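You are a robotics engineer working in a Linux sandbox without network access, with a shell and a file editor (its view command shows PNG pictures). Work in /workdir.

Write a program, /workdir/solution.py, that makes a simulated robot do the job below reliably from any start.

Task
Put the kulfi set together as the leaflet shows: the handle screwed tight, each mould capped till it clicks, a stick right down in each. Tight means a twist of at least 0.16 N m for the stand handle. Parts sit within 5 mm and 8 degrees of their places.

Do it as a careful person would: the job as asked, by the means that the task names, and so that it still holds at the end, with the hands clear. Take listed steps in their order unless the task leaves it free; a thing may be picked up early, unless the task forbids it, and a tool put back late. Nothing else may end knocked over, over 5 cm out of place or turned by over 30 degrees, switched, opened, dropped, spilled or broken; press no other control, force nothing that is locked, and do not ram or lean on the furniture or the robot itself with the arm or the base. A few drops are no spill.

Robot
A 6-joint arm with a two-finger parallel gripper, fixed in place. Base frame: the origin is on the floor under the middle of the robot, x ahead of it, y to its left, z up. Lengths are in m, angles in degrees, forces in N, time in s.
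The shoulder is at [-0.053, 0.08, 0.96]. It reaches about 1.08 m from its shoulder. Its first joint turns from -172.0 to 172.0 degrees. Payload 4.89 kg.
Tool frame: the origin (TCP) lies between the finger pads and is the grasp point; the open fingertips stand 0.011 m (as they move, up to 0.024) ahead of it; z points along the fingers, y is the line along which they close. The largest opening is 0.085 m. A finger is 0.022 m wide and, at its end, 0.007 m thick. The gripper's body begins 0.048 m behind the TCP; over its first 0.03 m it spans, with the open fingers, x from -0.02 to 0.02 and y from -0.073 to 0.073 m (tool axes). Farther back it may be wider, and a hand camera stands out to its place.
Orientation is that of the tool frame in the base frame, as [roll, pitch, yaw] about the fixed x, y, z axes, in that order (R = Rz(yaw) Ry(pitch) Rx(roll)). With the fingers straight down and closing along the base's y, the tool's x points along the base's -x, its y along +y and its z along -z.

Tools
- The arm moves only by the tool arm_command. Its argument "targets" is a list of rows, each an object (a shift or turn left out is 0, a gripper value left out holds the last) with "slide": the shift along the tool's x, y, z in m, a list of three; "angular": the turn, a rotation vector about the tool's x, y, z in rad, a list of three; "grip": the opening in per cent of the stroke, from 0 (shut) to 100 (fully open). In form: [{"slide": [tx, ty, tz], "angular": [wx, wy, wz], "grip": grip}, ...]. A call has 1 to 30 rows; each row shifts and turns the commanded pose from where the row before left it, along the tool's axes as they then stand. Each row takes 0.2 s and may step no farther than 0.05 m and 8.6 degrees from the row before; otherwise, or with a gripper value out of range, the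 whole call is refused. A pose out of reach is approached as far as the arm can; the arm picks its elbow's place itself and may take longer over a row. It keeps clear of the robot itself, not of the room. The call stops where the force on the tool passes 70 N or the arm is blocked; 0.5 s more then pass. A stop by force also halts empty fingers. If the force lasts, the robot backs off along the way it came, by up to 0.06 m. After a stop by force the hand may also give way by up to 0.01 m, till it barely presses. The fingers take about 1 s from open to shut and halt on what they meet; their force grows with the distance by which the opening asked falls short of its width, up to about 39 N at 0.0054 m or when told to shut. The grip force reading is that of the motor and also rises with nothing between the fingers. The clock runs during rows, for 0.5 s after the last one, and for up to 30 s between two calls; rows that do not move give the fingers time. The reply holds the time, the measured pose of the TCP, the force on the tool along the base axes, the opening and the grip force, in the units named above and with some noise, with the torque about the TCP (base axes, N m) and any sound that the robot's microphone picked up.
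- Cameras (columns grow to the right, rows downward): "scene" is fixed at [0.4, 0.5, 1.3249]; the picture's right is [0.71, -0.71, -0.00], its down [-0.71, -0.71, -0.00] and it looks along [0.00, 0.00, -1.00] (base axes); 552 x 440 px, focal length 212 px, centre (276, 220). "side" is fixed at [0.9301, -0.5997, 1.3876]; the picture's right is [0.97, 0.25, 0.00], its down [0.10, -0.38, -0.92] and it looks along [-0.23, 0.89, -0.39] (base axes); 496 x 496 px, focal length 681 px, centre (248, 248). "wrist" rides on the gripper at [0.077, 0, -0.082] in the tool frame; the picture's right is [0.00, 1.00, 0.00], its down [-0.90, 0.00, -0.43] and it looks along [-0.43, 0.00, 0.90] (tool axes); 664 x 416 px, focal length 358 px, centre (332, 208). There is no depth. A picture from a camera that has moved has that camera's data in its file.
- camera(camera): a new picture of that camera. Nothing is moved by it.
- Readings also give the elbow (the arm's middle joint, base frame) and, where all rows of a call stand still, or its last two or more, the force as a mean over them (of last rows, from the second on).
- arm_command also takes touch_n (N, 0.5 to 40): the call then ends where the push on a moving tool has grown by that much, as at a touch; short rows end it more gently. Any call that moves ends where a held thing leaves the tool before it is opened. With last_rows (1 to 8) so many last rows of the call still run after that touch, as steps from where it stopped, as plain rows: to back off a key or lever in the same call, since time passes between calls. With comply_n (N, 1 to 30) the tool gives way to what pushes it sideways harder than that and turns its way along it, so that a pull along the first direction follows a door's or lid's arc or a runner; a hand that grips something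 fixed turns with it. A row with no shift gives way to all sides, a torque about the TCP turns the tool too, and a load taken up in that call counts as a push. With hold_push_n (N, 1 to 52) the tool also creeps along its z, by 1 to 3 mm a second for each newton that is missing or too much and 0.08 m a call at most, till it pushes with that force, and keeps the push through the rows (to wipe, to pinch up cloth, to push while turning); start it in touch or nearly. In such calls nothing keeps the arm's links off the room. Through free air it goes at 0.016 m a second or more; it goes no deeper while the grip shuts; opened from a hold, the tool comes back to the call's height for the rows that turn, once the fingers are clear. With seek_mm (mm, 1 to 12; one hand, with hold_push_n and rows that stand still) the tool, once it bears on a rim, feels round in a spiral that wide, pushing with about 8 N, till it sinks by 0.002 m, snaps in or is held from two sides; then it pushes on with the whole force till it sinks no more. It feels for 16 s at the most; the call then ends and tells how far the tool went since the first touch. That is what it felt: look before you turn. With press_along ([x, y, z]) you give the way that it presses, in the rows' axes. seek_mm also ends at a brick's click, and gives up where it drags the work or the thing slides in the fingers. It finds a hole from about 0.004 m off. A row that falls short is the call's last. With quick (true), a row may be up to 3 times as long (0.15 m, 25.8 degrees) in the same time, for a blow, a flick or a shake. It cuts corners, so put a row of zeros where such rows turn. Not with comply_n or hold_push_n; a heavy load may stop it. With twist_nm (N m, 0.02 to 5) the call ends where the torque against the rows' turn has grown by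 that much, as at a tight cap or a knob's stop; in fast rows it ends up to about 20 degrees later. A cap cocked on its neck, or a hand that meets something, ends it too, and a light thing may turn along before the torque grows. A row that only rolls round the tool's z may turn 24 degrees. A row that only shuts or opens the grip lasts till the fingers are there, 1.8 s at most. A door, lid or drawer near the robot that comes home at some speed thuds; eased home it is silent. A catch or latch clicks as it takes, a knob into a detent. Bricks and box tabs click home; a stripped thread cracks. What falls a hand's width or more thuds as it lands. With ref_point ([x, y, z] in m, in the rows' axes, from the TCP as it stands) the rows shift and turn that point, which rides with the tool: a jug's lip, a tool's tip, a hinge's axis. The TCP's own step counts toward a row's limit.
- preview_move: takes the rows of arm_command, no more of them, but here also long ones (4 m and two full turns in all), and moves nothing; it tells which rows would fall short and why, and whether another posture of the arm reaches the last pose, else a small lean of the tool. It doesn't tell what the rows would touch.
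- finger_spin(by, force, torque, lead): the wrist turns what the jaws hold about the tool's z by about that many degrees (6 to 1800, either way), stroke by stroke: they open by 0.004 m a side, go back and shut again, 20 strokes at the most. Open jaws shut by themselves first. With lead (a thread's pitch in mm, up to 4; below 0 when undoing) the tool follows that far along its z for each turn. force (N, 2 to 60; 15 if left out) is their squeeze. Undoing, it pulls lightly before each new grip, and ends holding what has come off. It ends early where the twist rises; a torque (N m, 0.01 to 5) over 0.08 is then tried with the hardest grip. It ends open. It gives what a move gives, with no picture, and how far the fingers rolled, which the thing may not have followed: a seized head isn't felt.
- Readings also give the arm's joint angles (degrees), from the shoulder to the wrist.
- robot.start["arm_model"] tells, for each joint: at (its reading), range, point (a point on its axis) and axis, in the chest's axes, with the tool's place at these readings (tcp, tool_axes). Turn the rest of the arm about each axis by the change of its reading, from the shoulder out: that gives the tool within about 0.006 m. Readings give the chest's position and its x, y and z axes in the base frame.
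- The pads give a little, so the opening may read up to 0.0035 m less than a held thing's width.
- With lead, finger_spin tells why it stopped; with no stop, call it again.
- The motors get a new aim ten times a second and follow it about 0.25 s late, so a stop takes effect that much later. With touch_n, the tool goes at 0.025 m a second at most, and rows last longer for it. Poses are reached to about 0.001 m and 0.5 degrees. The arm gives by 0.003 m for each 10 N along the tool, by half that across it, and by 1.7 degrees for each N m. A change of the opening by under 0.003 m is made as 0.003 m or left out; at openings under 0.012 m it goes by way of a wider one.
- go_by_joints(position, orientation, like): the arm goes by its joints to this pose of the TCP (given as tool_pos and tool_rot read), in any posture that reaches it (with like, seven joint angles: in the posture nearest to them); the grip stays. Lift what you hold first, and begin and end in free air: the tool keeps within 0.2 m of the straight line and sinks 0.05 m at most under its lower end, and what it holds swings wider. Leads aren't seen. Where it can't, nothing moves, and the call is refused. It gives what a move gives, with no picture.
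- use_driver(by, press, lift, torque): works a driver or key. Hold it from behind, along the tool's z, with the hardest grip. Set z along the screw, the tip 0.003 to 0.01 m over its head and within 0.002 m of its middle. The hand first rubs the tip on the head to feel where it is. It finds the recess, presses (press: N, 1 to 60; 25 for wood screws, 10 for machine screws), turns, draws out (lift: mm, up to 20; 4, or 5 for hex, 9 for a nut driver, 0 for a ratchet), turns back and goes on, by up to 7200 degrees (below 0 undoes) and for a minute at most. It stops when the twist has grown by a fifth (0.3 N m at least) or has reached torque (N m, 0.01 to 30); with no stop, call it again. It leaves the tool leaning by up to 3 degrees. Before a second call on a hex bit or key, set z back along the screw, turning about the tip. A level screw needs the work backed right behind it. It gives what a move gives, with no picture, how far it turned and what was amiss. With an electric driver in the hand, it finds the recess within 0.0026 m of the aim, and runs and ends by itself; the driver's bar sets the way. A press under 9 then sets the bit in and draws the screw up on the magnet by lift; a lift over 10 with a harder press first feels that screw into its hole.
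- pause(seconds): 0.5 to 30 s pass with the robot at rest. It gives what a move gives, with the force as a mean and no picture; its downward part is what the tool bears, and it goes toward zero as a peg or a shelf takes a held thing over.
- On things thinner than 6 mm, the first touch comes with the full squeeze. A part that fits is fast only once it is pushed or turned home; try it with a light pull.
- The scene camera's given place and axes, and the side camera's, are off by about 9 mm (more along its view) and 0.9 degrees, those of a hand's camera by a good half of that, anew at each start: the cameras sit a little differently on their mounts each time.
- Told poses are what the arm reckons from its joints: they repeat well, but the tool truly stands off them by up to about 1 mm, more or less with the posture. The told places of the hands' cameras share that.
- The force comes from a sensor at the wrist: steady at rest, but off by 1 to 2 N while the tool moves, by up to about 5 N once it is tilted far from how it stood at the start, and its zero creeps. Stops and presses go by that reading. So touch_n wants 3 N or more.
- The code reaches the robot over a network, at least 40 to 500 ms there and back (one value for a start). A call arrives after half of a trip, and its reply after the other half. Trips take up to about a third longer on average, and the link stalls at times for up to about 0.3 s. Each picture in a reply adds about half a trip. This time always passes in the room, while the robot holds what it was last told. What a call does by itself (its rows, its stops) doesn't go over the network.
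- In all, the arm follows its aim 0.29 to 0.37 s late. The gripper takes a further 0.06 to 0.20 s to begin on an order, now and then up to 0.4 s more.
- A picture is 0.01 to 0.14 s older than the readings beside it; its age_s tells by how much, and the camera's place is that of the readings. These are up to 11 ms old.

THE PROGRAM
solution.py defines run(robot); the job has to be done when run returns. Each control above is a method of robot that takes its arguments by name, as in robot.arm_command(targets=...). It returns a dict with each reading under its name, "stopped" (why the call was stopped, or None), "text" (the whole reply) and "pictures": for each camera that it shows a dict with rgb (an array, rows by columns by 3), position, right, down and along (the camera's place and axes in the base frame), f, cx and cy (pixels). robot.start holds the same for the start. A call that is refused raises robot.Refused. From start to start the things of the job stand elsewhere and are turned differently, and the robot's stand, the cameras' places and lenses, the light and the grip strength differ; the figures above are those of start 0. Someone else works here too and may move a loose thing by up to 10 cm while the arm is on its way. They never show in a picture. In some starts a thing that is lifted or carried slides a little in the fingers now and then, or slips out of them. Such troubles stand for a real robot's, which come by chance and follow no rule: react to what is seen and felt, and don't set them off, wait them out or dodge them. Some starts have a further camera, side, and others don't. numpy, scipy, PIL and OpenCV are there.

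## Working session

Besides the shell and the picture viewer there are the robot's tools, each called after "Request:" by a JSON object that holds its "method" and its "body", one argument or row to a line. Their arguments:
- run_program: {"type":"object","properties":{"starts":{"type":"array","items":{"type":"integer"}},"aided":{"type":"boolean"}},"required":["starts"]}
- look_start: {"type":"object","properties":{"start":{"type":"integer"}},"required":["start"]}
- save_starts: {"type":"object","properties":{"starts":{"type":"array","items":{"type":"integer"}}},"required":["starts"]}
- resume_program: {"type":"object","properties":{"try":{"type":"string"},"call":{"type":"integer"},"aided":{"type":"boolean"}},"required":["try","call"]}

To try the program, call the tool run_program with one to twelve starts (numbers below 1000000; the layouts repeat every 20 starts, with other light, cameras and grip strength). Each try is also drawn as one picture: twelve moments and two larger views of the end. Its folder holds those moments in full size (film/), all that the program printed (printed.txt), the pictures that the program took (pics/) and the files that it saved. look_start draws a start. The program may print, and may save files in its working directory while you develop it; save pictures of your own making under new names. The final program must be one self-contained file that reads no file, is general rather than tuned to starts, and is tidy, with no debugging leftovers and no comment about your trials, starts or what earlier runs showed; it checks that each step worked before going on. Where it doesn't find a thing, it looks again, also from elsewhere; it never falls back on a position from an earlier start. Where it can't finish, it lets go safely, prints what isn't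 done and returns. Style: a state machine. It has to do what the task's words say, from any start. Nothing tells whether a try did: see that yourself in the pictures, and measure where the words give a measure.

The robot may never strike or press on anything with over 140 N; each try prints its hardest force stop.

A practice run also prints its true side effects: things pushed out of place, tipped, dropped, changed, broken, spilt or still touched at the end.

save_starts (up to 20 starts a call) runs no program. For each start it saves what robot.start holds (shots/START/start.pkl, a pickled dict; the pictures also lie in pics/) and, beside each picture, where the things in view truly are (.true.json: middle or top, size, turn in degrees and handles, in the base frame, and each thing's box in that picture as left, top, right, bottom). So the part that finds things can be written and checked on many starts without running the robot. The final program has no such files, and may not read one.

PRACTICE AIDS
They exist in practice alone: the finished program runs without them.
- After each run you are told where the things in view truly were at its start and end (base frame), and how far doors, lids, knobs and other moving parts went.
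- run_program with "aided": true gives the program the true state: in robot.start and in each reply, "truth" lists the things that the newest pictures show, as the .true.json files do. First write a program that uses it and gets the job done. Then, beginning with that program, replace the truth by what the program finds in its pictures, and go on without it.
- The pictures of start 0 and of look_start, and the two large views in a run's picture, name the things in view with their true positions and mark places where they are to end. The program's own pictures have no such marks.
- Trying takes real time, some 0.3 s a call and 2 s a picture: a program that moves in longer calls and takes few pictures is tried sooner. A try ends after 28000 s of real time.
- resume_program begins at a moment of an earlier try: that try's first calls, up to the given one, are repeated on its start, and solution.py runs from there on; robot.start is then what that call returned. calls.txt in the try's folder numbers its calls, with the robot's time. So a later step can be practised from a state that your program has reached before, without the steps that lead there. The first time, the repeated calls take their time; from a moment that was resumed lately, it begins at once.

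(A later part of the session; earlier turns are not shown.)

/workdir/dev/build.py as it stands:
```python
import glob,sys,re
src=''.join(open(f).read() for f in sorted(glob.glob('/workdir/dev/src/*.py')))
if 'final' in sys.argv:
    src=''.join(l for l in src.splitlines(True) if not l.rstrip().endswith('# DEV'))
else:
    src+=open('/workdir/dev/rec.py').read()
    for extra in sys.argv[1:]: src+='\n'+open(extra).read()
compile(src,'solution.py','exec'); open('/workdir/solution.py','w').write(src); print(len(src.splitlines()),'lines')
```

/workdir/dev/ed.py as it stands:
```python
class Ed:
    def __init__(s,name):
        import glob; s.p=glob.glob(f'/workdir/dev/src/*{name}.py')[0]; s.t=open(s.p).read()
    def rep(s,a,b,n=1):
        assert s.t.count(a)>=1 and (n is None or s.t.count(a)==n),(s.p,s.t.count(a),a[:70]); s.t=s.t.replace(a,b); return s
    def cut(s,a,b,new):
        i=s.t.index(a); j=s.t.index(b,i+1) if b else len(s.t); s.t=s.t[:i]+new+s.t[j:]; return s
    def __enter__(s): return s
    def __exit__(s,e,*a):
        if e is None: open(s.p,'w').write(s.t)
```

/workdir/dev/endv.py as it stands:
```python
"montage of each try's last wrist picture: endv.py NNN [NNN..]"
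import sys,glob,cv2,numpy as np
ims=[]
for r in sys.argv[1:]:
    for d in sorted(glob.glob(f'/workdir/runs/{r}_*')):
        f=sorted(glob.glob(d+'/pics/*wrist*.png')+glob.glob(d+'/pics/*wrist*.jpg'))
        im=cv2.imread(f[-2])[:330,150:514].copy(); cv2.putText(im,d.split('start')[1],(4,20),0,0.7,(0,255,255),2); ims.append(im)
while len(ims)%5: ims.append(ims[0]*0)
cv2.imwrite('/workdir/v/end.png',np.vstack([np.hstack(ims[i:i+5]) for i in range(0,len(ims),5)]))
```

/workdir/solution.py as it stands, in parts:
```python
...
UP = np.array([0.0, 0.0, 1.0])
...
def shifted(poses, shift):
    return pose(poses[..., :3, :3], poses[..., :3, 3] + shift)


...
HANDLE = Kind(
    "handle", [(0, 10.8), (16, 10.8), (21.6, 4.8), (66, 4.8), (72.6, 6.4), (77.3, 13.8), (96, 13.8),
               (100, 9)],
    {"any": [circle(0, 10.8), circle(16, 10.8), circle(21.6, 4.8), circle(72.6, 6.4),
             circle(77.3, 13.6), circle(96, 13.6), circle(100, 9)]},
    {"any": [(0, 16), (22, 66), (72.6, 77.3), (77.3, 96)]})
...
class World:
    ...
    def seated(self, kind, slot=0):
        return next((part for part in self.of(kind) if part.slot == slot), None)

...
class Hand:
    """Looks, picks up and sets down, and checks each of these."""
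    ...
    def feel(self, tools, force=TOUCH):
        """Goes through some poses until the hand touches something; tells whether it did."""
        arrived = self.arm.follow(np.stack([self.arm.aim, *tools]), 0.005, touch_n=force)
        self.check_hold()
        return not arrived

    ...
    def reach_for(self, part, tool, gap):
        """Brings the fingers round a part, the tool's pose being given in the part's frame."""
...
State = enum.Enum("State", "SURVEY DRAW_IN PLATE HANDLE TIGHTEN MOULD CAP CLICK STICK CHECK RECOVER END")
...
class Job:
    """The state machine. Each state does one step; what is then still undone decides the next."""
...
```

```bash
cd /workdir/dev; python build.py final; cp ../solution.py final_v3a.py; cd ..; for s in 568 588 61008; do echo "== $s"; grep -A17 "# way handle.*width 0.0 " runs/048_start$s/log.txt | grep -v camera | cut -c1-200; done
```

```text
2059 lines
== 568
   # way handle [0.304 0.946 0.779] cost 20.664682140722817 slot None width 0.0 pitch 120.00000000000001 tilts [33.022053580207, 33.022053580207]
95 arm_command 26  [0.2692, 0.9401, 0.9482] j6 144.2 F [-1.3, 0.3, -1.4] Mz -0.07 g 0.0429 0.0 t 228.5  
96 arm_command 1  [0.2693, 0.9401, 0.9483] j6 144.1 F [-1.2, 0.1, -1.3] Mz -0.05 g 0.0 28.6 t 230.4  
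97 arm_command 5  [0.2696, 0.9405, 0.8473] j6 144.2 F [-1.7, 0.6, -1.3] Mz -0.08 g 0.0 28.7 t 232.3  
   # refit handle None 1 0.5748527110437547 [ 0.032 -0.113 -0.205] [ 0.126 -0.181 -0.005]
99 arm_command 10 {'touch_n': 4} [0.2934, 0.9488, 0.8101] j6 142.8 F [-1.7, 0.5, -0.8] Mz -0.1 g 0.0 29.1 t 235.8  
   # reached handle [ 0.564  0.209 -0.131]
   # refit handle None 1 0.5457199367749278 [-0.417  0.333  0.192] [ 0.125  0.366 -0.007]
101 arm_command 20 {'touch_n': 12.5} [0.212, 0.9015, 0.8109] j6 147.5 F [-1.1, 0.5, -1.6] Mz -0.07 g 0.0 28.6 t 241.4  
102 arm_command 3  [0.2176, 0.9051, 0.8111] j6 147.1 F [-2.0, 0.2, -1.6] Mz -0.07 g 0.0 29.0 t 242.9  
103 arm_command 4  [0.1948, 0.8961, 0.8484] j6 148.6 F [-1.6, 0.5, -1.8] Mz -0.11 g 0.0 29.2 t 244.7  
104 arm_command 5  [0.1949, 0.8961, 0.9772] j6 148.6 F [-1.5, 0.3, -1.7] Mz -0.08 g 0.0 29.1 t 246.7  
105 arm_command 11  [0.2052, 0.8716, 0.9776] j6 71.2 F [0.2, -0.1, -0.1] Mz 0.0 g 0.0 29.3 t 249.8  
107 arm_command 10  [0.2202, 0.8511, 0.9773] j6 -0.3 F [-0.4, 0.0, -0.2] Mz -0.01 g 0.0 29.0 t 253.4  
108 arm_command 2  [0.2202, 0.8511, 0.9737] j6 -0.2 F [0.3, -0.3, 0.2] Mz 0.01 g 0.0 29.2 t 254.7  
== 588
   # way handle [0.308 0.937 0.781] cost 20.46539195222961 slot None width 0.0 pitch 120.00000000000001 tilts [33.0594109908311, 33.0594109908311]
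94 arm_command 26  [0.273, 0.9325, 0.949] j6 145.9 F [1.0, 2.2, 1.1] Mz -0.1 g 0.0428 0.0 t 220.0  
95 arm_command 1  [0.273, 0.9325, 0.9493] j6 145.9 F [1.0, 2.0, 1.3] Mz -0.09 g 0.0 26.3 t 221.6  
96 arm_command 5  [0.2736, 0.9329, 0.8498] j6 145.8 F [-0.1, 1.9, 1.0] Mz -0.1 g 0.0 25.8 t 223.3  
   # refit handle None 1 0.5431336222770936 [-0.278  0.091  0.004] [ 0.215  0.025 -0.011]
98 arm_command 10 {'touch_n': 4} [0.2965, 0.9412, 0.8125] j6 144.5 F [-0.3, 2.6, 0.2] Mz -0.16 g 0.0 25.8 t 226.6  
   # reached handle [0.29  0.381 0.613]
   # refit handle None 1 0.47755278720223604 [-0.442  0.327  0.147] [ 0.358  0.157 -0.015]
100 arm_command 20 {'touch_n': 12.5} [0.2154, 0.8945, 0.8114] j6 149.3 F [0.4, 2.0, 0.4] Mz -0.1 g 0.0 26.3 t 231.8  
101 arm_command 3  [0.2212, 0.8982, 0.8119] j6 148.9 F [0.1, 2.0, 0.9] Mz -0.1 g 0.0 26.2 t 233.2  
102 arm_command 4  [0.1984, 0.8901, 0.8494] j6 150.4 F [0.3, 2.8, 0.6] Mz -0.17 g 0.0 26.3 t 234.9  
103 arm_command 5  [0.198, 0.8902, 0.9781] j6 150.5 F [-0.3, 2.2, 0.3] Mz -0.14 g 0.0 26.4 t 236.8  
104 arm_command 11  [0.21, 0.8619, 0.9782] j6 71.2 F [-0.4, 0.6, 0.5] Mz 0.01 g 0.0 26.2 t 239.8  
106 arm_command 10  [0.2238, 0.8423, 0.9778] j6 -0.5 F [-1.1, 1.9, -0.1] Mz -0.03 g 0.0 26.1 t 243.1  
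107 arm_command 2  [0.2239, 0.8426, 0.9746] j6 -0.4 F [-1.1, 1.3, 0.6] Mz 0.0 g 0.0 26.0 t 244.3  
--
   # way handle [0.306 0.936 0.781] cost 20.34532595396354 slot None width 0.0 pitch 120.00000000000001 tilts [32.68030647741846, 32.68030647741846]
117 arm_command 12  [0.2718, 0.9311, 0.9342] j6 146.1 F [0.0, 2.8, 1.0] Mz -0.18 g 0.0 26.4 t 287.9  
118 arm_command 4  [0.2726, 0.9318, 0.8498] j6 146.0 F [-0.1, 2.1, 0.6] Mz -0.12 g 0.0 26.0 t 289.5  
   # refit handle None 1 0.5480008613786705 [-0.225  0.206 -0.216] [ 0.247 -0.164 -0.008]
120 arm_command 10 {'touch_n': 4} [0.2949, 0.9396, 0.8118] j6 144.6 F [-0.4, 2.2, -0.2] Mz -0.13 g 0.0 25.7 t 292.7  
   # reached handle [-0.337 -0.156 -0.18 ]
   # refit handle None 1 0.4944591629216514 [-0.465  0.579  0.304] [ 0.651  0.392 -0.026]
122 arm_command 20 {'touch_n': 12.5} [0.2139, 0.8938, 0.8122] j6 149.4 F [0.0, 2.0, -0.3] Mz -0.12 g 0.0 25.8 t 298.0  
123 arm_command 3  [0.2203, 0.8968, 0.812] j6 149.0 F [-0.2, 1.8, 0.6] Mz -0.1 g 0.0 25.7 t 299.4  
124 arm_command 4  [0.1969, 0.8892, 0.8499] j6 150.6 F [0.5, 1.4, 0.3] Mz -0.07 g 0.0 26.1 t 301.1  
125 arm_command 5  [0.1969, 0.8891, 0.9777] j6 150.6 F [0.0, 1.6, 0.0] Mz -0.08 g 0.0 25.8 t 303.0  
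126 arm_command 11  [0.2089, 0.8631, 0.9776] j6 71.2 F [-0.9, 1.2, 0.4] Mz -0.01 g 0.0 26.5 t 306.0  
128 arm_command 10  [0.2238, 0.8425, 0.9778] j6 -0.5 F [-0.9, 0.7, 0.1] Mz -0.01 g 0.0 26.3 t 309.3  
129 arm_command 2  [0.2235, 0.8424, 0.9746] j6 -0.4 F [-1.0, 1.1, 0.2] Mz -0.01 g 0.0 26.0 t 310.5  
--
   # way handle [0.302 0.934 0.781] cost 20.002184474294715 slot None width 0.0 pitch 120.00000000000001 tilts [32.73890641214564, 32.73890641214564]
139 arm_command 12  [0.268, 0.9301, 0.9501] j6 146.0 F [0.0, 2.0, -0.3] Mz -0.1 g 0.0 26.0 t 355.0  
140 arm_command 5  [0.2682, 0.9299, 0.8501] j6 145.9 F [-0.1, 1.9, 0.4] Mz -0.11 g 0.0 26.3 t 356.8  
   # refit handle None 1 0.5425090444857951 [-0.198  0.292 -0.058] [ 0.294  0.054 -0.011]
142 arm_command 11 {'touch_n': 4} [0.2907, 0.9376, 0.8121] j6 145.1 F [0.3, 1.6, 1.8] Mz -0.06 g 0.0 26.0 t 360.2  
   # reached handle [-0.763 -0.284  0.163]
   # refit handle None 1 0.47512515894713137 [-0.318  0.354  0.092] [ 0.47   0.17  -0.017]
144 arm_command 20 {'touch_n': 12.5} [0.2095, 0.8916, 0.8118] j6 150.0 F [-0.2, 2.6, -0.2] Mz -0.17 g 0.0 26.4 t 365.4  
145 arm_command 3  [0.2162, 0.895, 0.8112] j6 149.6 F [-0.1, 1.9, 0.0] Mz -0.11 g 0.0 26.5 t 366.8  
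146 arm_command 4  [0.1928, 0.8876, 0.8499] j6 151.2 F [0.2, 1.7, -0.6] Mz -0.1 g 0.0 26.3 t 368.4  
147 arm_command 5  [0.1928, 0.8878, 0.9784] j6 151.2 F [0.7, 1.8, 0.1] Mz -0.09 g 0.0 26.2 t 370.4  
148 arm_command 11  [0.2049, 0.86, 0.9784] j6 71.0 F [-0.4, 1.2, -0.6] Mz 0.0 g 0.0 26.7 t 373.4  
150 arm_command 10  [0.2193, 0.8404, 0.978] j6 -0.2 F [-1.0, 0.8, 0.6] Mz -0.01 g 0.0 26.8 t 376.7  
151 arm_command 2  [0.2194, 0.8403, 0.9746] j6 -0.2 F [-1.2, 1.2, 0.9] Mz -0.01 g 0.0 25.8 t 377.9  
--
   # way handle [0.298 0.93  0.781] cost 19.743201078128614 slot None width 0.0 pitch 120.00000000000001 tilts [34.21928520137187, 34.21928520137187]
161 arm_command 10  [0.2636, 0.923, 0.9501] j6 129.9 F [-0.1, 1.8, 0.6] Mz -0.11 g 0.0 26.4 t 422.0  
162 arm_command 5  [0.2643, 0.9281, 0.8483] j6 129.8 F [-0.2, 1.1, -0.4] Mz -0.04 g 0.0 26.0 t 423.7  
   # refit handle None 1 0.5435602467989958 [-0.426  0.676  0.095] [ 0.327  0.096 -0.013]
164 arm_command 11 {'touch_n': 4} [0.2889, 0.9327, 0.8109] j6 128.8 F [0.1, 2.4, 0.2] Mz -0.14 g 0.0 26.1 t 427.1  
   # reached handle [-0.213 -0.386  0.037]
   # refit handle None 1 0.5646435345593458 [-0.636  0.388  0.338] [ 0.555  0.241 -0.021]
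166 arm_command 20 {'touch_n': 12.5} [0.2078, 0.8864, 0.8111] j6 133.9 F [1.5, 2.6, 3.0] Mz -0.12 g 0.0 26.1 t 432.4  
167 arm_command 3  [0.214, 0.8896, 0.8101] j6 133.5 F [0.1, 1.5, 0.2] Mz -0.08 g 0.0 26.3 t 433.8  
168 arm_command 4  [0.1886, 0.885, 0.848] j6 135.3 F [0.1, 2.0, 0.3] Mz -0.12 g 0.0 26.6 t 435.5  
169 arm_command 5  [0.1888, 0.8848, 0.9792] j6 135.3 F [-0.1, 1.8, 0.0] Mz -0.12 g 0.0 26.1 t 437.4  
170 arm_command 9  [0.2, 0.8578, 0.9787] j6 71.1 F [-1.1, 1.8, 0.8] Mz -0.01 g 0.0 25.8 t 440.0  
172 arm_command 10  [0.2148, 0.8365, 0.9789] j6 -0.2 F [-1.2, 1.2, -0.8] Mz -0.02 g 0.0 26.2 t 443.3  
173 arm_command 2  [0.2144, 0.8365, 0.9758] j6 -0.2 F [-0.8, 1.6, -0.1] Mz 0.0 g 0.0 26.0 t 444.5  
== 61008
   # way handle [0.304 0.946 0.779] cost 19.759755058494065 slot None width 0.0 pitch 120.00000000000001 tilts [33.30955148187311, 33.30955148187311]
95 arm_command 26  [0.2695, 0.9412, 0.9487] j6 144.2 F [-0.3, -0.1, -2.0] Mz 0.07 g 0.0432 0.1 t 228.4  
96 arm_command 1  [0.2696, 0.9411, 0.9489] j6 144.2 F [-0.5, -0.2, -1.7] Mz 0.07 g 0.0 32.7 t 230.1  
97 arm_command 5  [0.2696, 0.9411, 0.8479] j6 144.2 F [-0.2, -0.6, -1.6] Mz 0.12 g 0.0 31.9 t 232.0  
   # refit handle None 1 0.4506641442603055 [ 0.285 -0.377 -0.146] [ 0.258 -0.259 -0.011]
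99 arm_command 11 {'touch_n': 4} [0.2934, 0.9495, 0.8103] j6 142.7 F [-0.5, -0.9, -0.3] Mz 0.12 g 0.0 32.5 t 235.7  
   # reached handle [0.489 0.45  0.278]
   # refit handle None 1 0.41435659481785037 [ 0.295 -0.418  0.297] [-0.302  0.299  0.016]
101 arm_command 20 {'touch_n': 12.5} [0.2122, 0.902, 0.8108] j6 147.5 F [0.9, -0.2, -0.6] Mz 0.1 g 0.0 32.2 t 241.4  
102 arm_command 3  [0.2182, 0.9049, 0.8099] j6 147.1 F [-0.9, -0.5, -1.4] Mz 0.08 g 0.0 32.4 t 242.9  
103 arm_command 4  [0.1946, 0.8964, 0.8476] j6 148.6 F [-0.1, -0.1, -1.7] Mz 0.08 g 0.0 32.4 t 244.7  
104 arm_command 5  [0.195, 0.8967, 0.9765] j6 148.6 F [-0.1, -1.5, -1.4] Mz 0.17 g 0.0 32.5 t 246.8  
105 arm_command 11  [0.2075, 0.8701, 0.9772] j6 71.2 F [0.1, 1.2, -0.4] Mz 0.02 g 0.0 31.7 t 250.0  
107 arm_command 10  [0.2223, 0.8505, 0.9766] j6 -0.6 F [-0.5, -0.4, -0.7] Mz 0.02 g 0.0 32.4 t 253.6  
108 arm_command 2  [0.2222, 0.8505, 0.9735] j6 -0.6 F [-0.2, -0.6, -0.4] Mz 0.03 g 0.0 32.6 t 254.9  
```

```bash
cd /workdir/dev; cat > e65.py <<'E'
from ed import Ed
with Ed('hand') as e:
    e.rep('''        self.reach_for(handle, way.tool, 0)
''','''        self.reach_for(handle, way.tool, 0)
        self.feel([shifted(self.arm.aim, -0.006 * UP)], 3)      # right down on the shaft
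''')
E
python e65.py; cat > x10.py <<'E'
# dev experiment: stop once the handle has been drawn and looked for
_drag=Hand.drag
def drag(self,handle,way):
    before=handle.middle; LOG('DRAG planned',(way.end-handle.pose)[:3,3])
    _drag(self,handle,way); self.drags=getattr(self,'drags',0)+1
Hand.drag=drag
_next=Job.next_state
def next_state(self):
    return State.END if getattr(self.hand,'drags',0) or self.world.seated(HANDLE) else _next(self)
Job.next_state=next_state
_detours=Job.detours
Job.detours=lambda s,p,part,goals:(lambda W:[w for w in W if not w.grip.width] or W)(list(_detours(s,p,part,goals)))
E
python build.py x10.py
```

```text
2136 lines
```

Request:
{"method": "run_program", "body": {
  "starts": [568,588,573,576,578]
}}

```text
start 568: the program ran to its end; ended at 260 s after 114 calls; force stops 0; side effects: none; picture: runs/049_start568/film.png
truly, at the start (base frame, m): kulfi stand middle [0.509, 0.789, 0.796], turned -23.0 degrees; mould plate middle [0.094, 0.976, 0.782], turned 148.0 degrees; kulfi mould middle [0.651, 0.445, 0.805], turned -50.0 degrees; bamboo stick middle [0.246, 0.824, 0.83], turned -36.0 degrees; kulfi mould middle [0.706, 0.491, 0.805], turned -50.0 degrees; bamboo stick middle [0.269, 0.857, 0.83], turned -36.0 degrees; kulfi mould middle [0.773, 0.518, 0.805], turned 0.0 degrees; bamboo stick middle [0.293, 0.889, 0.83], turned -36.0 degrees; kulfi mould middle [0.683, 0.36, 0.805], turned -111.0 degrees; bamboo stick middle [0.277, 0.802, 0.83], turned -36.0 degrees; kulfi mould middle [0.756, 0.419, 0.805], turned -71.0 degrees; bamboo stick middle [0.3, 0.835, 0.83], turned -36.0 degrees; kulfi mould middle [0.818, 0.469, 0.805], turned 34.0 degrees; bamboo stick middle [0.324, 0.867, 0.83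], turned -36.0 degrees; stand handle middle [0.306, 0.942, 0.781], turned -151.0 degrees; mould cap middle [0.556, 0.559, 0.779], turned -50.0 degrees
truly, at the end (base frame, m): kulfi stand middle [0.49, 0.752, 0.796], turned -26.0 degrees; mould plate middle [0.49, 0.752, 0.811], turned 95.0 degrees; kulfi mould middle [0.651, 0.445, 0.805], turned -50.0 degrees; bamboo stick middle [0.246, 0.824, 0.83], turned -36.0 degrees; kulfi mould middle [0.706, 0.491, 0.805], turned -50.0 degrees; bamboo stick middle [0.269, 0.857, 0.83], turned -36.0 degrees; kulfi mould middle [0.773, 0.518, 0.805], turned 0.0 degrees; bamboo stick middle [0.293, 0.889, 0.83], turned -36.0 degrees; kulfi mould middle [0.683, 0.36, 0.805], turned -111.0 degrees; bamboo stick middle [0.277, 0.802, 0.83], turned -36.0 degrees; kulfi mould middle [0.756, 0.419, 0.805], turned -71.0 degrees; bamboo stick middle [0.3, 0.835, 0.83], turned -36.0 degrees; kulfi mould middle [0.818, 0.469, 0.805], turned 34.0 degrees; bamboo stick middle [0.323, 0.867, 0.83], turned -36.0 degrees; stand handle middle [0.244, 0.912, 0.781], turned 123.0 degrees; mould cap middle [0.556, 0.559, 0.779], turned -50.0 degrees
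Not done: handle, tighten, mould, cap, stick, check

start 588: the program ran to its end; ended at 252 s after 115 calls; force stops 0; side effects: none; picture: runs/049_start588/film.png
truly, at the start (base frame, m): kulfi stand middle [0.51, 0.789, 0.796], turned -23.0 degrees; mould plate middle [0.095, 0.976, 0.782], turned 148.0 degrees; kulfi mould middle [0.651, 0.444, 0.805], turned -50.0 degrees; bamboo stick middle [0.246, 0.824, 0.83], turned -36.0 degrees; kulfi mould middle [0.706, 0.49, 0.805], turned -50.0 degrees; bamboo stick middle [0.27, 0.857, 0.83], turned -36.0 degrees; kulfi mould middle [0.773, 0.517, 0.805], turned 0.0 degrees; bamboo stick middle [0.293, 0.889, 0.83], turned -36.0 degrees; kulfi mould middle [0.683, 0.36, 0.805], turned -111.0 degrees; bamboo stick middle [0.277, 0.802, 0.83], turned -36.0 degrees; kulfi mould middle [0.756, 0.419, 0.805], turned -71.0 degrees; bamboo stick middle [0.301, 0.834, 0.83], turned -36.0 degrees; kulfi mould middle [0.819, 0.469, 0.805], turned 34.0 degrees; bamboo stick middle [0.324, 0.867, 0.83], turned -36.0 degrees; stand handle middle [0.307, 0.942, 0.781], turned -151.0 degrees; mould cap middle [0.556, 0.559, 0.779], turned -50.0 degrees
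truly, at the end (base frame, m): kulfi stand middle [0.49, 0.752, 0.796], turned -26.0 degrees; mould plate middle [0.49, 0.752, 0.811], turned 95.0 degrees; kulfi mould middle [0.651, 0.444, 0.805], turned -50.0 degrees; bamboo stick middle [0.246, 0.824, 0.83], turned -36.0 degrees; kulfi mould middle [0.706, 0.49, 0.805], turned -50.0 degrees; bamboo stick middle [0.27, 0.857, 0.83], turned -36.0 degrees; kulfi mould middle [0.773, 0.517, 0.805], turned 0.0 degrees; bamboo stick middle [0.293, 0.889, 0.83], turned -36.0 degrees; kulfi mould middle [0.683, 0.36, 0.805], turned -111.0 degrees; bamboo stick middle [0.277, 0.802, 0.83], turned -36.0 degrees; kulfi mould middle [0.756, 0.419, 0.805], turned -71.0 degrees; bamboo stick middle [0.301, 0.834, 0.83], turned -36.0 degrees; kulfi mould middle [0.819, 0.469, 0.805], turned 34.0 degrees; bamboo stick middle [0.324, 0.867, 0.83], turned -36.0 degrees; stand handle middle [0.252, 0.905, 0.781], turned -66.0 degrees; mould cap middle [0.556, 0.559, 0.779], turned -50.0 degrees
Not done: handle, tighten, mould, cap, stick, check

start 573: the program ran to its end; ended at 205 s after 92 calls; force stops 0; side effects: none; picture: runs/049_start573/film.png
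truly, at the start (base frame, m): kulfi stand middle [0.407, 0.657, 0.796], turned -142.0 degrees; mould plate middle [0.031, 0.909, 0.782], turned -135.0 degrees; kulfi mould middle [0.555, 0.361, 0.805], turned -45.0 degrees; bamboo stick middle [0.151, 0.735, 0.83], turned -49.0 degrees; kulfi mould middle [0.606, 0.412, 0.805], turned -45.0 degrees; bamboo stick middle [0.181, 0.761, 0.83], turned -49.0 degrees; kulfi mould middle [0.66, 0.478, 0.805], turned 80.0 degrees; bamboo stick middle [0.211, 0.787, 0.83], turned -49.0 degrees; kulfi mould middle [0.59, 0.285, 0.805], turned -158.0 degrees; bamboo stick middle [0.176, 0.706, 0.83], turned -49.0 degrees; kulfi mould middle [0.658, 0.36, 0.805], turned -45.0 degrees; bamboo stick middle [0.206, 0.732, 0.83], turned -49.0 degrees; kulfi mould middle [0.698, 0.422, 0.805], turned -139.0 degrees; bamboo stick middle [0.236, 0.759, 0.83], turned -49.0 degrees; stand handle middle [0.251, 0.803, 0.781], turned -51.0 degrees; mould cap middle [0.433, 0.436, 0.779], turned 133.0 degrees
truly, at the end (base frame, m): kulfi stand middle [0.407, 0.657, 0.796], turned -142.0 degrees; mould plate middle [0.408, 0.657, 0.811], turned 158.0 degrees; kulfi mould middle [0.555, 0.361, 0.805], turned -45.0 degrees; bamboo stick middle [0.151, 0.735, 0.83], turned -49.0 degrees; kulfi mould middle [0.606, 0.412, 0.805], turned -45.0 degrees; bamboo stick middle [0.181, 0.761, 0.83], turned -49.0 degrees; kulfi mould middle [0.66, 0.478, 0.805], turned 80.0 degrees; bamboo stick middle [0.211, 0.787, 0.83], turned -49.0 degrees; kulfi mould middle [0.59, 0.285, 0.805], turned -158.0 degrees; bamboo stick middle [0.176, 0.706, 0.83], turned -49.0 degrees; kulfi mould middle [0.658, 0.36, 0.805], turned -45.0 degrees; bamboo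 stick middle [0.206, 0.732, 0.83], turned -49.0 degrees; kulfi mould middle [0.698, 0.422, 0.805], turned -139.0 degrees; bamboo stick middle [0.236, 0.759, 0.83], turned -49.0 degrees; stand handle middle [0.26, 0.782, 0.778], turned -126.0 degrees; mould cap middle [0.433, 0.436, 0.779], turned 133.0 degrees
Not done: handle, tighten, mould, cap, stick, check

start 576: the program ran to its end; ended at 193 s after 88 calls; force stops 0; side effects: none; picture: runs/049_start576/film.png
truly, at the start (base frame, m): kulfi stand middle [0.584, 0.679, 0.796], turned -32.0 degrees; mould plate middle [0.312, 0.904, 0.787], turned -59.0 degrees; kulfi mould middle [0.749, 0.312, 0.805], turned -46.0 degrees; bamboo stick middle [0.337, 0.707, 0.83], turned -47.0 degrees; kulfi mould middle [0.801, 0.363, 0.805], turned -46.0 degrees; bamboo stick middle [0.367, 0.734, 0.83], turned -47.0 degrees; kulfi mould middle [0.852, 0.413, 0.805], turned -46.0 degrees; bamboo stick middle [0.396, 0.761, 0.83], turned -47.0 degrees; kulfi mould middle [0.779, 0.248, 0.805], turned 161.0 degrees; bamboo stick middle [0.363, 0.679, 0.83], turned -47.0 degrees; kulfi mould middle [0.858, 0.321, 0.805], turned -149.0 degrees; bamboo stick middle [0.392, 0.706, 0.83], turned -47.0 degrees; kulfi mould middle [0.904, 0.36, 0.805], turned -46.0 degrees; bamboo stick middle [0.422, 0.734, 0.83], turned -47.0 degrees; stand handle middle [0.432, 0.794, 0.781], turned -29.0 degrees; mould cap middle [0.591, 0.431, 0.776], turned 11.0 degrees
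truly, at the end (base frame, m): kulfi stand middle [0.584, 0.679, 0.796], turned -32.0 degrees; mould plate middle [0.584, 0.678, 0.811], turned -92.0 degrees; kulfi mould middle [0.749, 0.312, 0.805], turned -46.0 degrees; bamboo stick middle [0.337, 0.707, 0.83], turned -47.0 degrees; kulfi mould middle [0.801, 0.363, 0.805], turned -46.0 degrees; bamboo stick middle [0.367, 0.734, 0.83], turned -47.0 degrees; kulfi mould middle [0.852, 0.413, 0.805], turned -46.0 degrees; bamboo stick middle [0.396, 0.761, 0.83], turned -47.0 degrees; kulfi mould middle [0.779, 0.248, 0.805], turned 161.0 degrees; bamboo stick middle [0.363, 0.679, 0.83], turned -47.0 degrees; kulfi mould middle [0.858, 0.321, 0.805], turned -149.0 degrees; bamboo stick middle [0.392, 0.706, 0.83], turned -47.0 degrees; kulfi mould middle [0.904, 0.36, 0.805], turned -46.0 degrees; bamboo stick middle [0.422, 0.734, 0.83], turned -47.0 degrees; stand handle middle [0.421, 0.795, 0.781], turned -107.0 degrees; mould cap middle [0.591, 0.431, 0.776], turned 11.0 degrees
Not done: handle, tighten, mould, cap, stick, check

start 578: the program ran to its end; ended at 199 s after 92 calls; force stops 0; side effects: none; picture: runs/049_start578/film.png
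truly, at the start (base frame, m): kulfi stand middle [0.48, 0.657, 0.796], turned -50.0 degrees; mould plate middle [0.12, 0.838, 0.784], turned 176.0 degrees; kulfi mould middle [0.623, 0.286, 0.805], turned -43.0 degrees; bamboo stick middle [0.222, 0.66, 0.83], turned -46.0 degrees; kulfi mould middle [0.672, 0.339, 0.805], turned -43.0 degrees; bamboo stick middle [0.25, 0.687, 0.83], turned -46.0 degrees; kulfi mould middle [0.721, 0.392, 0.805], turned -43.0 degrees; bamboo stick middle [0.279, 0.715, 0.83], turned -46.0 degrees; kulfi mould middle [0.665, 0.221, 0.805], turned 165.0 degrees; bamboo stick middle [0.248, 0.632, 0.83], turned -46.0 degrees; kulfi mould middle [0.767, 0.277, 0.805], turned -103.0 degrees; bamboo stick middle [0.277, 0.66, 0.83], turned -46.0 degrees; kulfi mould middle [0.86, 0.364, 0.776], turned 146.0 degrees; bamboo stick middle [0.306, 0.687, 0.83], turned -46.0 degrees; stand handle middle [0.316, 0.738, 0.781], turned 125.0 degrees; mould cap middle [0.514, 0.387, 0.779], turned -43.0 degrees
truly, at the end (base frame, m): kulfi stand middle [0.481, 0.658, 0.796], turned -50.0 degrees; mould plate middle [0.481, 0.658, 0.811], turned 71.0 degrees; kulfi mould middle [0.623, 0.286, 0.805], turned -43.0 degrees; bamboo stick middle [0.222, 0.66, 0.83], turned -46.0 degrees; kulfi mould middle [0.672, 0.339, 0.805], turned -43.0 degrees; bamboo stick middle [0.25, 0.687, 0.83], turned -46.0 degrees; kulfi mould middle [0.721, 0.392, 0.805], turned -43.0 degrees; bamboo stick middle [0.279, 0.715, 0.83], turned -46.0 degrees; kulfi mould middle [0.665, 0.221, 0.805], turned 165.0 degrees; bamboo stick middle [0.248, 0.632, 0.83], turned -46.0 degrees; kulfi mould middle [0.767, 0.277, 0.805], turned -103.0 degrees; bamboo stick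 middle [0.277, 0.66, 0.83], turned -46.0 degrees; kulfi mould middle [0.86, 0.364, 0.776], turned 146.0 degrees; bamboo stick middle [0.306, 0.687, 0.83], turned -46.0 degrees; stand handle middle [0.481, 0.658, 0.875], turned -116.0 degrees; mould cap middle [0.514, 0.387, 0.779], turned -43.0 degrees
Not done: tighten, mould, cap, stick, check
```

```bash
cd /workdir/dev; python build.py final; cd ..; for d in runs/049*; do echo "== $d"; grep "# way handle\|DRAG\|touch_n': 3\|touch_n': 12.5\|reached handle\|search handle\|SETBACK" $d/log.txt | cut -c1-190; done
```

```text
2060 lines
== runs/049_start568
   # search handle 1 [(0.25, 88, array([0.307, 0.941, 0.779]))]
   # way handle [0.304 0.945 0.78 ] cost 19.635397638705676 slot None width 0.0 pitch 120.00000000000001 tilts [32.89425751698023, 32.89425751698023]
   # DRAG planned [-0.069 -0.04   0.   ]
   # reached handle [0.621 0.202 0.315]
100 arm_command 3 {'touch_n': 3} [0.2933, 0.9495, 0.8065] j6 143.4 F [-1.0, 0.5, -0.6] Mz -0.05 g 0.0 28.6 t 229.8 stopped in row 3: the force on the tool changed by as much as was asked; th
101 arm_command 20 {'touch_n': 12.5} [0.2128, 0.901, 0.808] j6 148.1 F [0.4, 1.2, 1.1] Mz -0.1 g 0.0 28.6 t 234.7  
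   # search handle 1 [(0.25, 88, array([0.244, 0.911, 0.779]))]
== runs/049_start573
   # search handle 1 [(0.23, 88, array([0.251, 0.803, 0.781]))]
   # way handle [0.247 0.8   0.781] cost 9.765217197223452 slot None width 0.0 pitch 90.00000000000001 tilts [18.13326190858284, 18.13326190858284]
   # DRAG planned [ 0.039 -0.046  0.   ]
   # reached handle [ 0.17  -0.336 -0.362]
79 arm_command 3 {'touch_n': 3} [0.2583, 0.8009, 0.8075] j6 -158.2 F [-0.9, 0.4, 1.6] Mz 0.04 g 0.0 23.0 t 178.1 stopped in row 3: the force on the tool changed by as much as was asked; the 
80 arm_command 16 {'touch_n': 12.5} [0.3048, 0.744, 0.8069] j6 -162.6 F [-1.0, 0.0, -0.2] Mz 0.03 g 0.0 23.3 t 182.2  
   # search handle 1 [(0.24, 84, array([0.26 , 0.782, 0.778]))]
== runs/049_start576
   # search handle 1 [(0.16, 88, array([0.432, 0.795, 0.779]))]
   # way handle [0.43  0.79  0.779] cost 13.00959717225645 slot None width 0.0 pitch 90.00000000000001 tilts [6.2489089932638775, 6.2489089932638775]
   # DRAG planned [-0.018  0.009  0.   ]
   # reached handle [0.066 0.184 0.207]
75 arm_command 3 {'touch_n': 3} [0.4366, 0.7891, 0.8089] j6 158.1 F [0.6, 0.5, 0.9] Mz 0.0 g 0.0 26.5 t 169.1 stopped in row 3: the force on the tool changed by as much as was asked; the com
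76 arm_command 8 {'touch_n': 12.5} [0.408, 0.8055, 0.8117] j6 160.2 F [1.4, -0.2, 0.7] Mz -0.02 g 0.0 25.8 t 171.4  
   # search handle 1 [(0.16, 88, array([0.421, 0.796, 0.779]))]
== runs/049_start578
   # search handle 1 [(0.1, 88, array([0.316, 0.738, 0.78 ]))]
65 arm_command 7 {'touch_n': 12.5} [0.4818, 0.6573, 0.8299] j6 24.5 F [0.3, 0.5, 0.3] Mz 0.02 g 0.0328 38.6 t 122.8 stopped in row 6: the force on the tool changed by as much as was asked; t
   # way handle [0.317 0.738 0.781] cost 7.641957118562056 slot 0 width 0.0096 pitch 75.0 tilts [22.327882446097803, 75.0]
   # reached handle [-0.252  0.734 -0.347]
== runs/049_start588
   # search handle 1 [(0.2, 88, array([0.306, 0.943, 0.78 ]))]
   # way handle [0.308 0.937 0.781] cost 20.078556452278633 slot None width 0.0 pitch 120.00000000000001 tilts [32.90311300762509, 32.90311300762509]
   # DRAG planned [-0.07  -0.038  0.   ]
   # reached handle [ 0.407 -0.574  0.268]
101 arm_command 3 {'touch_n': 3} [0.2968, 0.9406, 0.8078] j6 144.9 F [0.2, 1.8, 0.3] Mz -0.09 g 0.0 26.6 t 223.4 stopped in row 3: the force on the tool changed by as much as was asked; the 
102 arm_command 20 {'touch_n': 12.5} [0.2153, 0.8947, 0.8086] j6 149.7 F [0.5, 2.6, 3.3] Mz -0.13 g 0.0 26.2 t 228.2  
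   # search handle 1 [(0.18, 88, array([0.25 , 0.905, 0.781]))]
```

```bash
cd /workdir; cp solution.py dev/final_v3.py; md5sum solution.py; diff dev/final_v2.py solution.py; grep -n "LOG\|DEV\|pickle\|open(" solution.py; python -m pyflakes solution.py 2>/dev/null; awk 'length>110' solution.py | wc -l
```

```text
e39a7e47da5fbc5dceac187c550b54d4  solution.py
1019a1020,1024
>     @property
>     def opening(self):
>         """The fingers' opening on the way in and out; those that hook or press stay shut."""
>         return self.width + SLACK if self.width else 0.0
> 
1125,1127c1130,1132
<             open_gap, usable = grip.width + SLACK, np.isfinite(costs[k])
<             sunk = along_fingers(tools[k, usable], fingertip(grip.width) - fingertip(open_gap))
<             room = self.terrain.room(sunk, body_of(open_gap))
---
>             usable = np.isfinite(costs[k])
>             sunk = along_fingers(tools[k, usable], fingertip(grip.width) - fingertip(grip.opening))
>             room = self.terrain.room(sunk, body_of(grip.opening))
1683a1689
>         self.feel([shifted(self.arm.aim, -0.006 * UP)], 3)      # right down on the shaft
1724,1725c1730,1731
<         for force in (TOUCH, 2.5 * TOUCH):
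<             touched = self.feel([shifted(tool, -0.008 * UP)], force)
---
>         for force, give in ((TOUCH, 0.008), (2.5 * TOUCH, 0.014)):      # the arm gives under the push
>             touched = self.feel([shifted(tool, -give * UP)], force)
1898c1904
<         self.arm.set_gap(way.grip.width + SLACK)
---
>         self.arm.set_gap(way.grip.opening)
1942c1948
<             if all(planner.way_out(kind, place, place @ way.tool, way.grip.width + SLACK) is not None
---
>             if all(planner.way_out(kind, place, place @ way.tool, way.grip.opening) is not None
0
```

Request:
{"method": "run_program", "body": {
  "starts": [62008,62010,62011,62012,62013]
}}

```text
start 62008: the program ran to its end; ended at 1093 s after 499 calls; force stops 0; side effects: none; picture: runs/050_start62008/film.png
truly, at the start (base frame, m): kulfi stand middle [0.509, 0.789, 0.796], turned -23.0 degrees; mould plate middle [0.094, 0.976, 0.782], turned 148.0 degrees; kulfi mould middle [0.651, 0.445, 0.805], turned -50.0 degrees; bamboo stick middle [0.246, 0.824, 0.83], turned -36.0 degrees; kulfi mould middle [0.706, 0.491, 0.805], turned -50.0 degrees; bamboo stick middle [0.269, 0.857, 0.83], turned -36.0 degrees; kulfi mould middle [0.773, 0.518, 0.805], turned 0.0 degrees; bamboo stick middle [0.293, 0.889, 0.83], turned -36.0 degrees; kulfi mould middle [0.683, 0.36, 0.805], turned -111.0 degrees; bamboo stick middle [0.277, 0.802, 0.83], turned -36.0 degrees; kulfi mould middle [0.756, 0.419, 0.805], turned -71.0 degrees; bamboo stick middle [0.3, 0.835, 0.83], turned -36.0 degrees; kulfi mould middle [0.818, 0.469, 0.805], turned 34.0 degrees; bamboo stick middle [0.324, 0.867, 0.83], turned -36.0 degrees; stand handle middle [0.306, 0.942, 0.781],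 turned -151.0 degrees; mould cap middle [0.556, 0.559, 0.779], turned -50.0 degrees
truly, at the end (base frame, m): kulfi stand middle [0.489, 0.751, 0.796], turned -23.0 degrees; mould plate middle [0.489, 0.751, 0.811], turned 97.0 degrees; kulfi mould middle [0.497, 0.685, 0.804], turned -20.0 degrees; bamboo stick middle [0.435, 0.71, 0.834], turned -50.0 degrees; kulfi mould middle [0.481, 0.816, 0.804], turned -14.0 degrees; bamboo stick middle [0.497, 0.684, 0.834], turned -55.0 degrees; kulfi mould middle [0.428, 0.775, 0.804], turned 32.0 degrees; bamboo stick middle [0.428, 0.775, 0.833], turned -53.0 degrees; kulfi mould middle [0.435, 0.711, 0.804], turned -27.0 degrees; bamboo stick middle [0.548, 0.723, 0.833], turned -54.0 degrees; kulfi mould middle [0.548, 0.724, 0.804], turned -82.0 degrees; bamboo stick middle [0.54, 0.788, 0.834], turned -47.0 degrees; kulfi mould middle [0.541, 0.789, 0.804], turned 71.0 degrees; bamboo stick middle [0.482, 0.815, 0.833], turned -7.0 degrees; stand handle middle [0.489, 0.751, 0.87], turned -65.0 degrees; mould cap middle [0.541, 0.789, 0.845], turned -25.0 degrees
The kulfi set is put together.

start 62010: the program ran to its end; ended at 762 s after 413 calls; force stops 0; side effects: none; picture: runs/050_start62010/film.png
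truly, at the start (base frame, m): kulfi stand middle [0.474, 0.617, 0.796], turned 109.0 degrees; mould plate middle [0.123, 0.888, 0.787], turned -154.0 degrees; kulfi mould middle [0.652, 0.299, 0.805], turned -48.0 degrees; bamboo stick middle [0.184, 0.694, 0.83], turned -44.0 degrees; kulfi mould middle [0.705, 0.347, 0.805], turned -48.0 degrees; bamboo stick middle [0.212, 0.723, 0.83], turned -44.0 degrees; kulfi mould middle [0.759, 0.396, 0.805], turned -48.0 degrees; bamboo stick middle [0.24, 0.751, 0.83], turned -44.0 degrees; kulfi mould middle [0.721, 0.232, 0.805], turned 114.0 degrees; bamboo stick middle [0.211, 0.667, 0.83], turned -44.0 degrees; kulfi mould middle [0.755, 0.292, 0.805], turned -48.0 degrees; bamboo stick middle [0.239, 0.696, 0.83], turned -44.0 degrees; kulfi mould middle [0.83, 0.352, 0.805], turned 173.0 degrees; bamboo stick middle [0.267, 0.724, 0.83], turned -44.0 degrees; stand handle middle [0.354, 0.777, 0.778], turned -42.0 degrees; mould cap middle [0.553, 0.409, 0.779], turned -48.0 degrees
truly, at the end (base frame, m): kulfi stand middle [0.474, 0.617, 0.796], turned 109.0 degrees; mould plate middle [0.474, 0.618, 0.811], turned 109.0 degrees; kulfi mould middle [0.539, 0.604, 0.804], turned 63.0 degrees; bamboo stick middle [0.429, 0.569, 0.834], turned -62.0 degrees; kulfi mould middle [0.518, 0.666, 0.804], turned -38.0 degrees; bamboo stick middle [0.495, 0.555, 0.834], turned -50.0 degrees; kulfi mould middle [0.452, 0.678, 0.804], turned -107.0 degrees; bamboo stick middle [0.409, 0.629, 0.833], turned -73.0 degrees; kulfi mould middle [0.43, 0.569, 0.804], turned 157.0 degrees; bamboo stick middle [0.54, 0.604, 0.833], turned -106.0 degrees; kulfi mould middle [0.409, 0.629, 0.804], turned -34.0 degrees; bamboo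 stick middle [0.451, 0.678, 0.833], turned -43.0 degrees; kulfi mould middle [0.495, 0.555, 0.804], turned -136.0 degrees; bamboo stick middle [0.517, 0.666, 0.834], turned -65.0 degrees; stand handle middle [0.474, 0.617, 0.87], turned -150.0 degrees; mould cap middle [0.539, 0.604, 0.845], turned -50.0 degrees
The kulfi set is put together.

start 62011: the program ran to its end; ended at 836 s after 446 calls; force stops 0; side effects: none; picture: runs/050_start62011/film.png
truly, at the start (base frame, m): kulfi stand middle [0.52, 0.577, 0.796], turned 60.0 degrees; mould plate middle [0.228, 0.815, 0.787], turned -50.0 degrees; kulfi mould middle [0.669, 0.251, 0.805], turned -44.0 degrees; bamboo stick middle [0.234, 0.646, 0.83], turned -44.0 degrees; kulfi mould middle [0.728, 0.31, 0.805], turned 153.0 degrees; bamboo stick middle [0.261, 0.674, 0.83], turned -44.0 degrees; kulfi mould middle [0.768, 0.355, 0.805], turned -44.0 degrees; bamboo stick middle [0.289, 0.703, 0.83], turned -44.0 degrees; kulfi mould middle [0.722, 0.2, 0.805], turned -44.0 degrees; bamboo stick middle [0.261, 0.619, 0.83], turned -44.0 degrees; kulfi mould middle [0.772, 0.252, 0.805], turned -44.0 degrees; bamboo stick middle [0.289, 0.648, 0.83], turned -44.0 degrees; kulfi mould middle [0.895, 0.271, 0.776], turned 40.0 degrees; bamboo stick middle [0.316, 0.677, 0.83], turned -44.0 degrees; stand handle middle [0.343, 0.719, 0.781], turned -32.0 degrees; mould cap middle [0.562, 0.353, 0.779], turned -44.0 degrees
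truly, at the end (base frame, m): kulfi stand middle [0.48, 0.503, 0.796], turned 60.0 degrees; mould plate middle [0.481, 0.503, 0.811], turned -59.0 degrees; kulfi mould middle [0.547, 0.504, 0.804], turned 91.0 degrees; bamboo stick middle [0.447, 0.444, 0.833], turned -72.0 degrees; kulfi mould middle [0.512, 0.56, 0.804], turned 88.0 degrees; bamboo stick middle [0.415, 0.501, 0.833], turned -59.0 degrees; kulfi mould middle [0.515, 0.446, 0.804], turned 16.0 degrees; bamboo stick middle [0.515, 0.447, 0.833], turned -34.0 degrees; kulfi mould middle [0.448, 0.445, 0.804], turned -17.0 degrees; bamboo stick middle [0.446, 0.557, 0.833], turned -69.0 degrees; kulfi mould middle [0.415, 0.501, 0.804], turned -3.0 degrees; bamboo stick middle [0.546, 0.503, 0.833], turned -67.0 degrees; kulfi mould middle [0.446, 0.558, 0.804], turned -25.0 degrees; bamboo stick middle [0.511, 0.56, 0.833], turned -66.0 degrees; stand handle middle [0.48, 0.503, 0.87], turned -43.0 degrees; mould cap middle [0.547, 0.504, 0.845], turned -30.0 degrees
survey: the stand is not where it was
handle: the handle is not where it was
The kulfi set is put together.

start 62012: the program ran to its end; ended at 924 s after 473 calls; force stops 0; side effects: none; picture: runs/050_start62012/film.png
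truly, at the start (base frame, m): kulfi stand middle [0.421, 0.739, 0.796], turned 45.0 degrees; mould plate middle [0.073, 0.944, 0.786], turned 167.0 degrees; kulfi mould middle [0.581, 0.362, 0.805], turned 31.0 degrees; bamboo stick middle [0.177, 0.79, 0.83], turned -47.0 degrees; kulfi mould middle [0.641, 0.448, 0.805], turned -45.0 degrees; bamboo stick middle [0.206, 0.817, 0.83], turned -47.0 degrees; kulfi mould middle [0.703, 0.522, 0.805], turned 39.0 degrees; bamboo stick middle [0.236, 0.844, 0.83], turned -47.0 degrees; kulfi mould middle [0.683, 0.275, 0.776], turned 34.0 degrees; bamboo stick middle [0.203, 0.762, 0.83], turned -47.0 degrees; kulfi mould middle [0.765, 0.36, 0.776], turned -156.0 degrees; bamboo stick middle [0.232, 0.789, 0.83], turned -47.0 degrees; kulfi mould middle [0.759, 0.478, 0.805], turned -53.0 degrees; bamboo stick middle [0.261, 0.816, 0.83], turned -47.0 degrees; stand handle middle [0.273, 0.9, 0.781], turned -76.0 degrees; mould cap middle [0.468, 0.485, 0.779], turned -110.0 degrees
truly, at the end (base frame, m): kulfi stand middle [0.421, 0.739, 0.796], turned 45.0 degrees; mould plate middle [0.422, 0.739, 0.811], turned 105.0 degrees; kulfi mould middle [0.484, 0.721, 0.804], turned 47.0 degrees; bamboo stick middle [0.376, 0.692, 0.833], turned -60.0 degrees; kulfi mould middle [0.404, 0.801, 0.804], turned 0.0 degrees; bamboo stick middle [0.438, 0.674, 0.833], turned -61.0 degrees; kulfi mould middle [0.468, 0.785, 0.804], turned 119.0 degrees; bamboo stick middle [0.484, 0.721, 0.833], turned -91.0 degrees; kulfi mould middle [0.357, 0.754, 0.804], turned 176.0 degrees; bamboo stick middle [0.358, 0.754, 0.833], turned -121.0 degrees; kulfi mould middle [0.438, 0.674, 0.804], turned -111.0 degrees; bamboo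 stick middle [0.404, 0.8, 0.833], turned -43.0 degrees; kulfi mould middle [0.376, 0.692, 0.804], turned -31.0 degrees; bamboo stick middle [0.468, 0.784, 0.833], turned -49.0 degrees; stand handle middle [0.421, 0.739, 0.87], turned -54.0 degrees; mould cap middle [0.484, 0.721, 0.845], turned -136.0 degrees
The kulfi set is put together.

start 62013: the program ran to its end; ended at 969 s after 486 calls; force stops 0; side effects: none; picture: runs/050_start62013/film.png
truly, at the start (base frame, m): kulfi stand middle [0.407, 0.657, 0.796], turned -142.0 degrees; mould plate middle [0.031, 0.909, 0.782], turned -135.0 degrees; kulfi mould middle [0.555, 0.361, 0.805], turned -45.0 degrees; bamboo stick middle [0.151, 0.735, 0.83], turned -49.0 degrees; kulfi mould middle [0.606, 0.412, 0.805], turned -45.0 degrees; bamboo stick middle [0.181, 0.761, 0.83], turned -49.0 degrees; kulfi mould middle [0.66, 0.478, 0.805], turned 80.0 degrees; bamboo stick middle [0.211, 0.787, 0.83], turned -49.0 degrees; kulfi mould middle [0.59, 0.285, 0.805], turned -158.0 degrees; bamboo stick middle [0.176, 0.706, 0.83], turned -49.0 degrees; kulfi mould middle [0.658, 0.36, 0.805], turned -45.0 degrees; bamboo stick middle [0.206, 0.732, 0.83], turned -49.0 degrees; kulfi mould middle [0.698, 0.422, 0.805], turned -139.0 degrees; bamboo stick middle [0.236, 0.759, 0.83], turned -49.0 degrees; stand handle middle [0.251, 0.803, 0.781], turned -51.0 degrees; mould cap middle [0.433, 0.436, 0.779], turned 133.0 degrees
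truly, at the end (base frame, m): kulfi stand middle [0.407, 0.657, 0.796], turned -142.0 degrees; mould plate middle [0.407, 0.657, 0.811], turned 158.0 degrees; kulfi mould middle [0.467, 0.632, 0.804], turned 46.0 degrees; bamboo stick middle [0.355, 0.615, 0.833], turned -65.0 degrees; kulfi mould middle [0.397, 0.721, 0.804], turned -88.0 degrees; bamboo stick middle [0.416, 0.59, 0.833], turned -55.0 degrees; kulfi mould middle [0.458, 0.697, 0.804], turned -169.0 degrees; bamboo stick middle [0.467, 0.631, 0.833], turned -100.0 degrees; kulfi mould middle [0.355, 0.615, 0.804], turned -136.0 degrees; bamboo stick middle [0.346, 0.682, 0.833], turned -121.0 degrees; kulfi mould middle [0.416, 0.591, 0.804], turned -4.0 degrees; bamboo stick middle [0.396, 0.72, 0.833], turned -52.0 degrees; kulfi mould middle [0.346, 0.682, 0.804], turned -141.0 degrees; bamboo stick middle [0.458, 0.697, 0.833], turned -61.0 degrees; stand handle middle [0.407, 0.657, 0.87], turned -148.0 degrees; mould cap middle [0.467, 0.632, 0.845], turned 112.0 degrees
cap: the cap slipped out of the fingers
The kulfi set is put together.
```

```bash
cd /workdir; md5sum solution.py; python dev/endv.py 050
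```

```text
e39a7e47da5fbc5dceac187c550b54d4  solution.py
```

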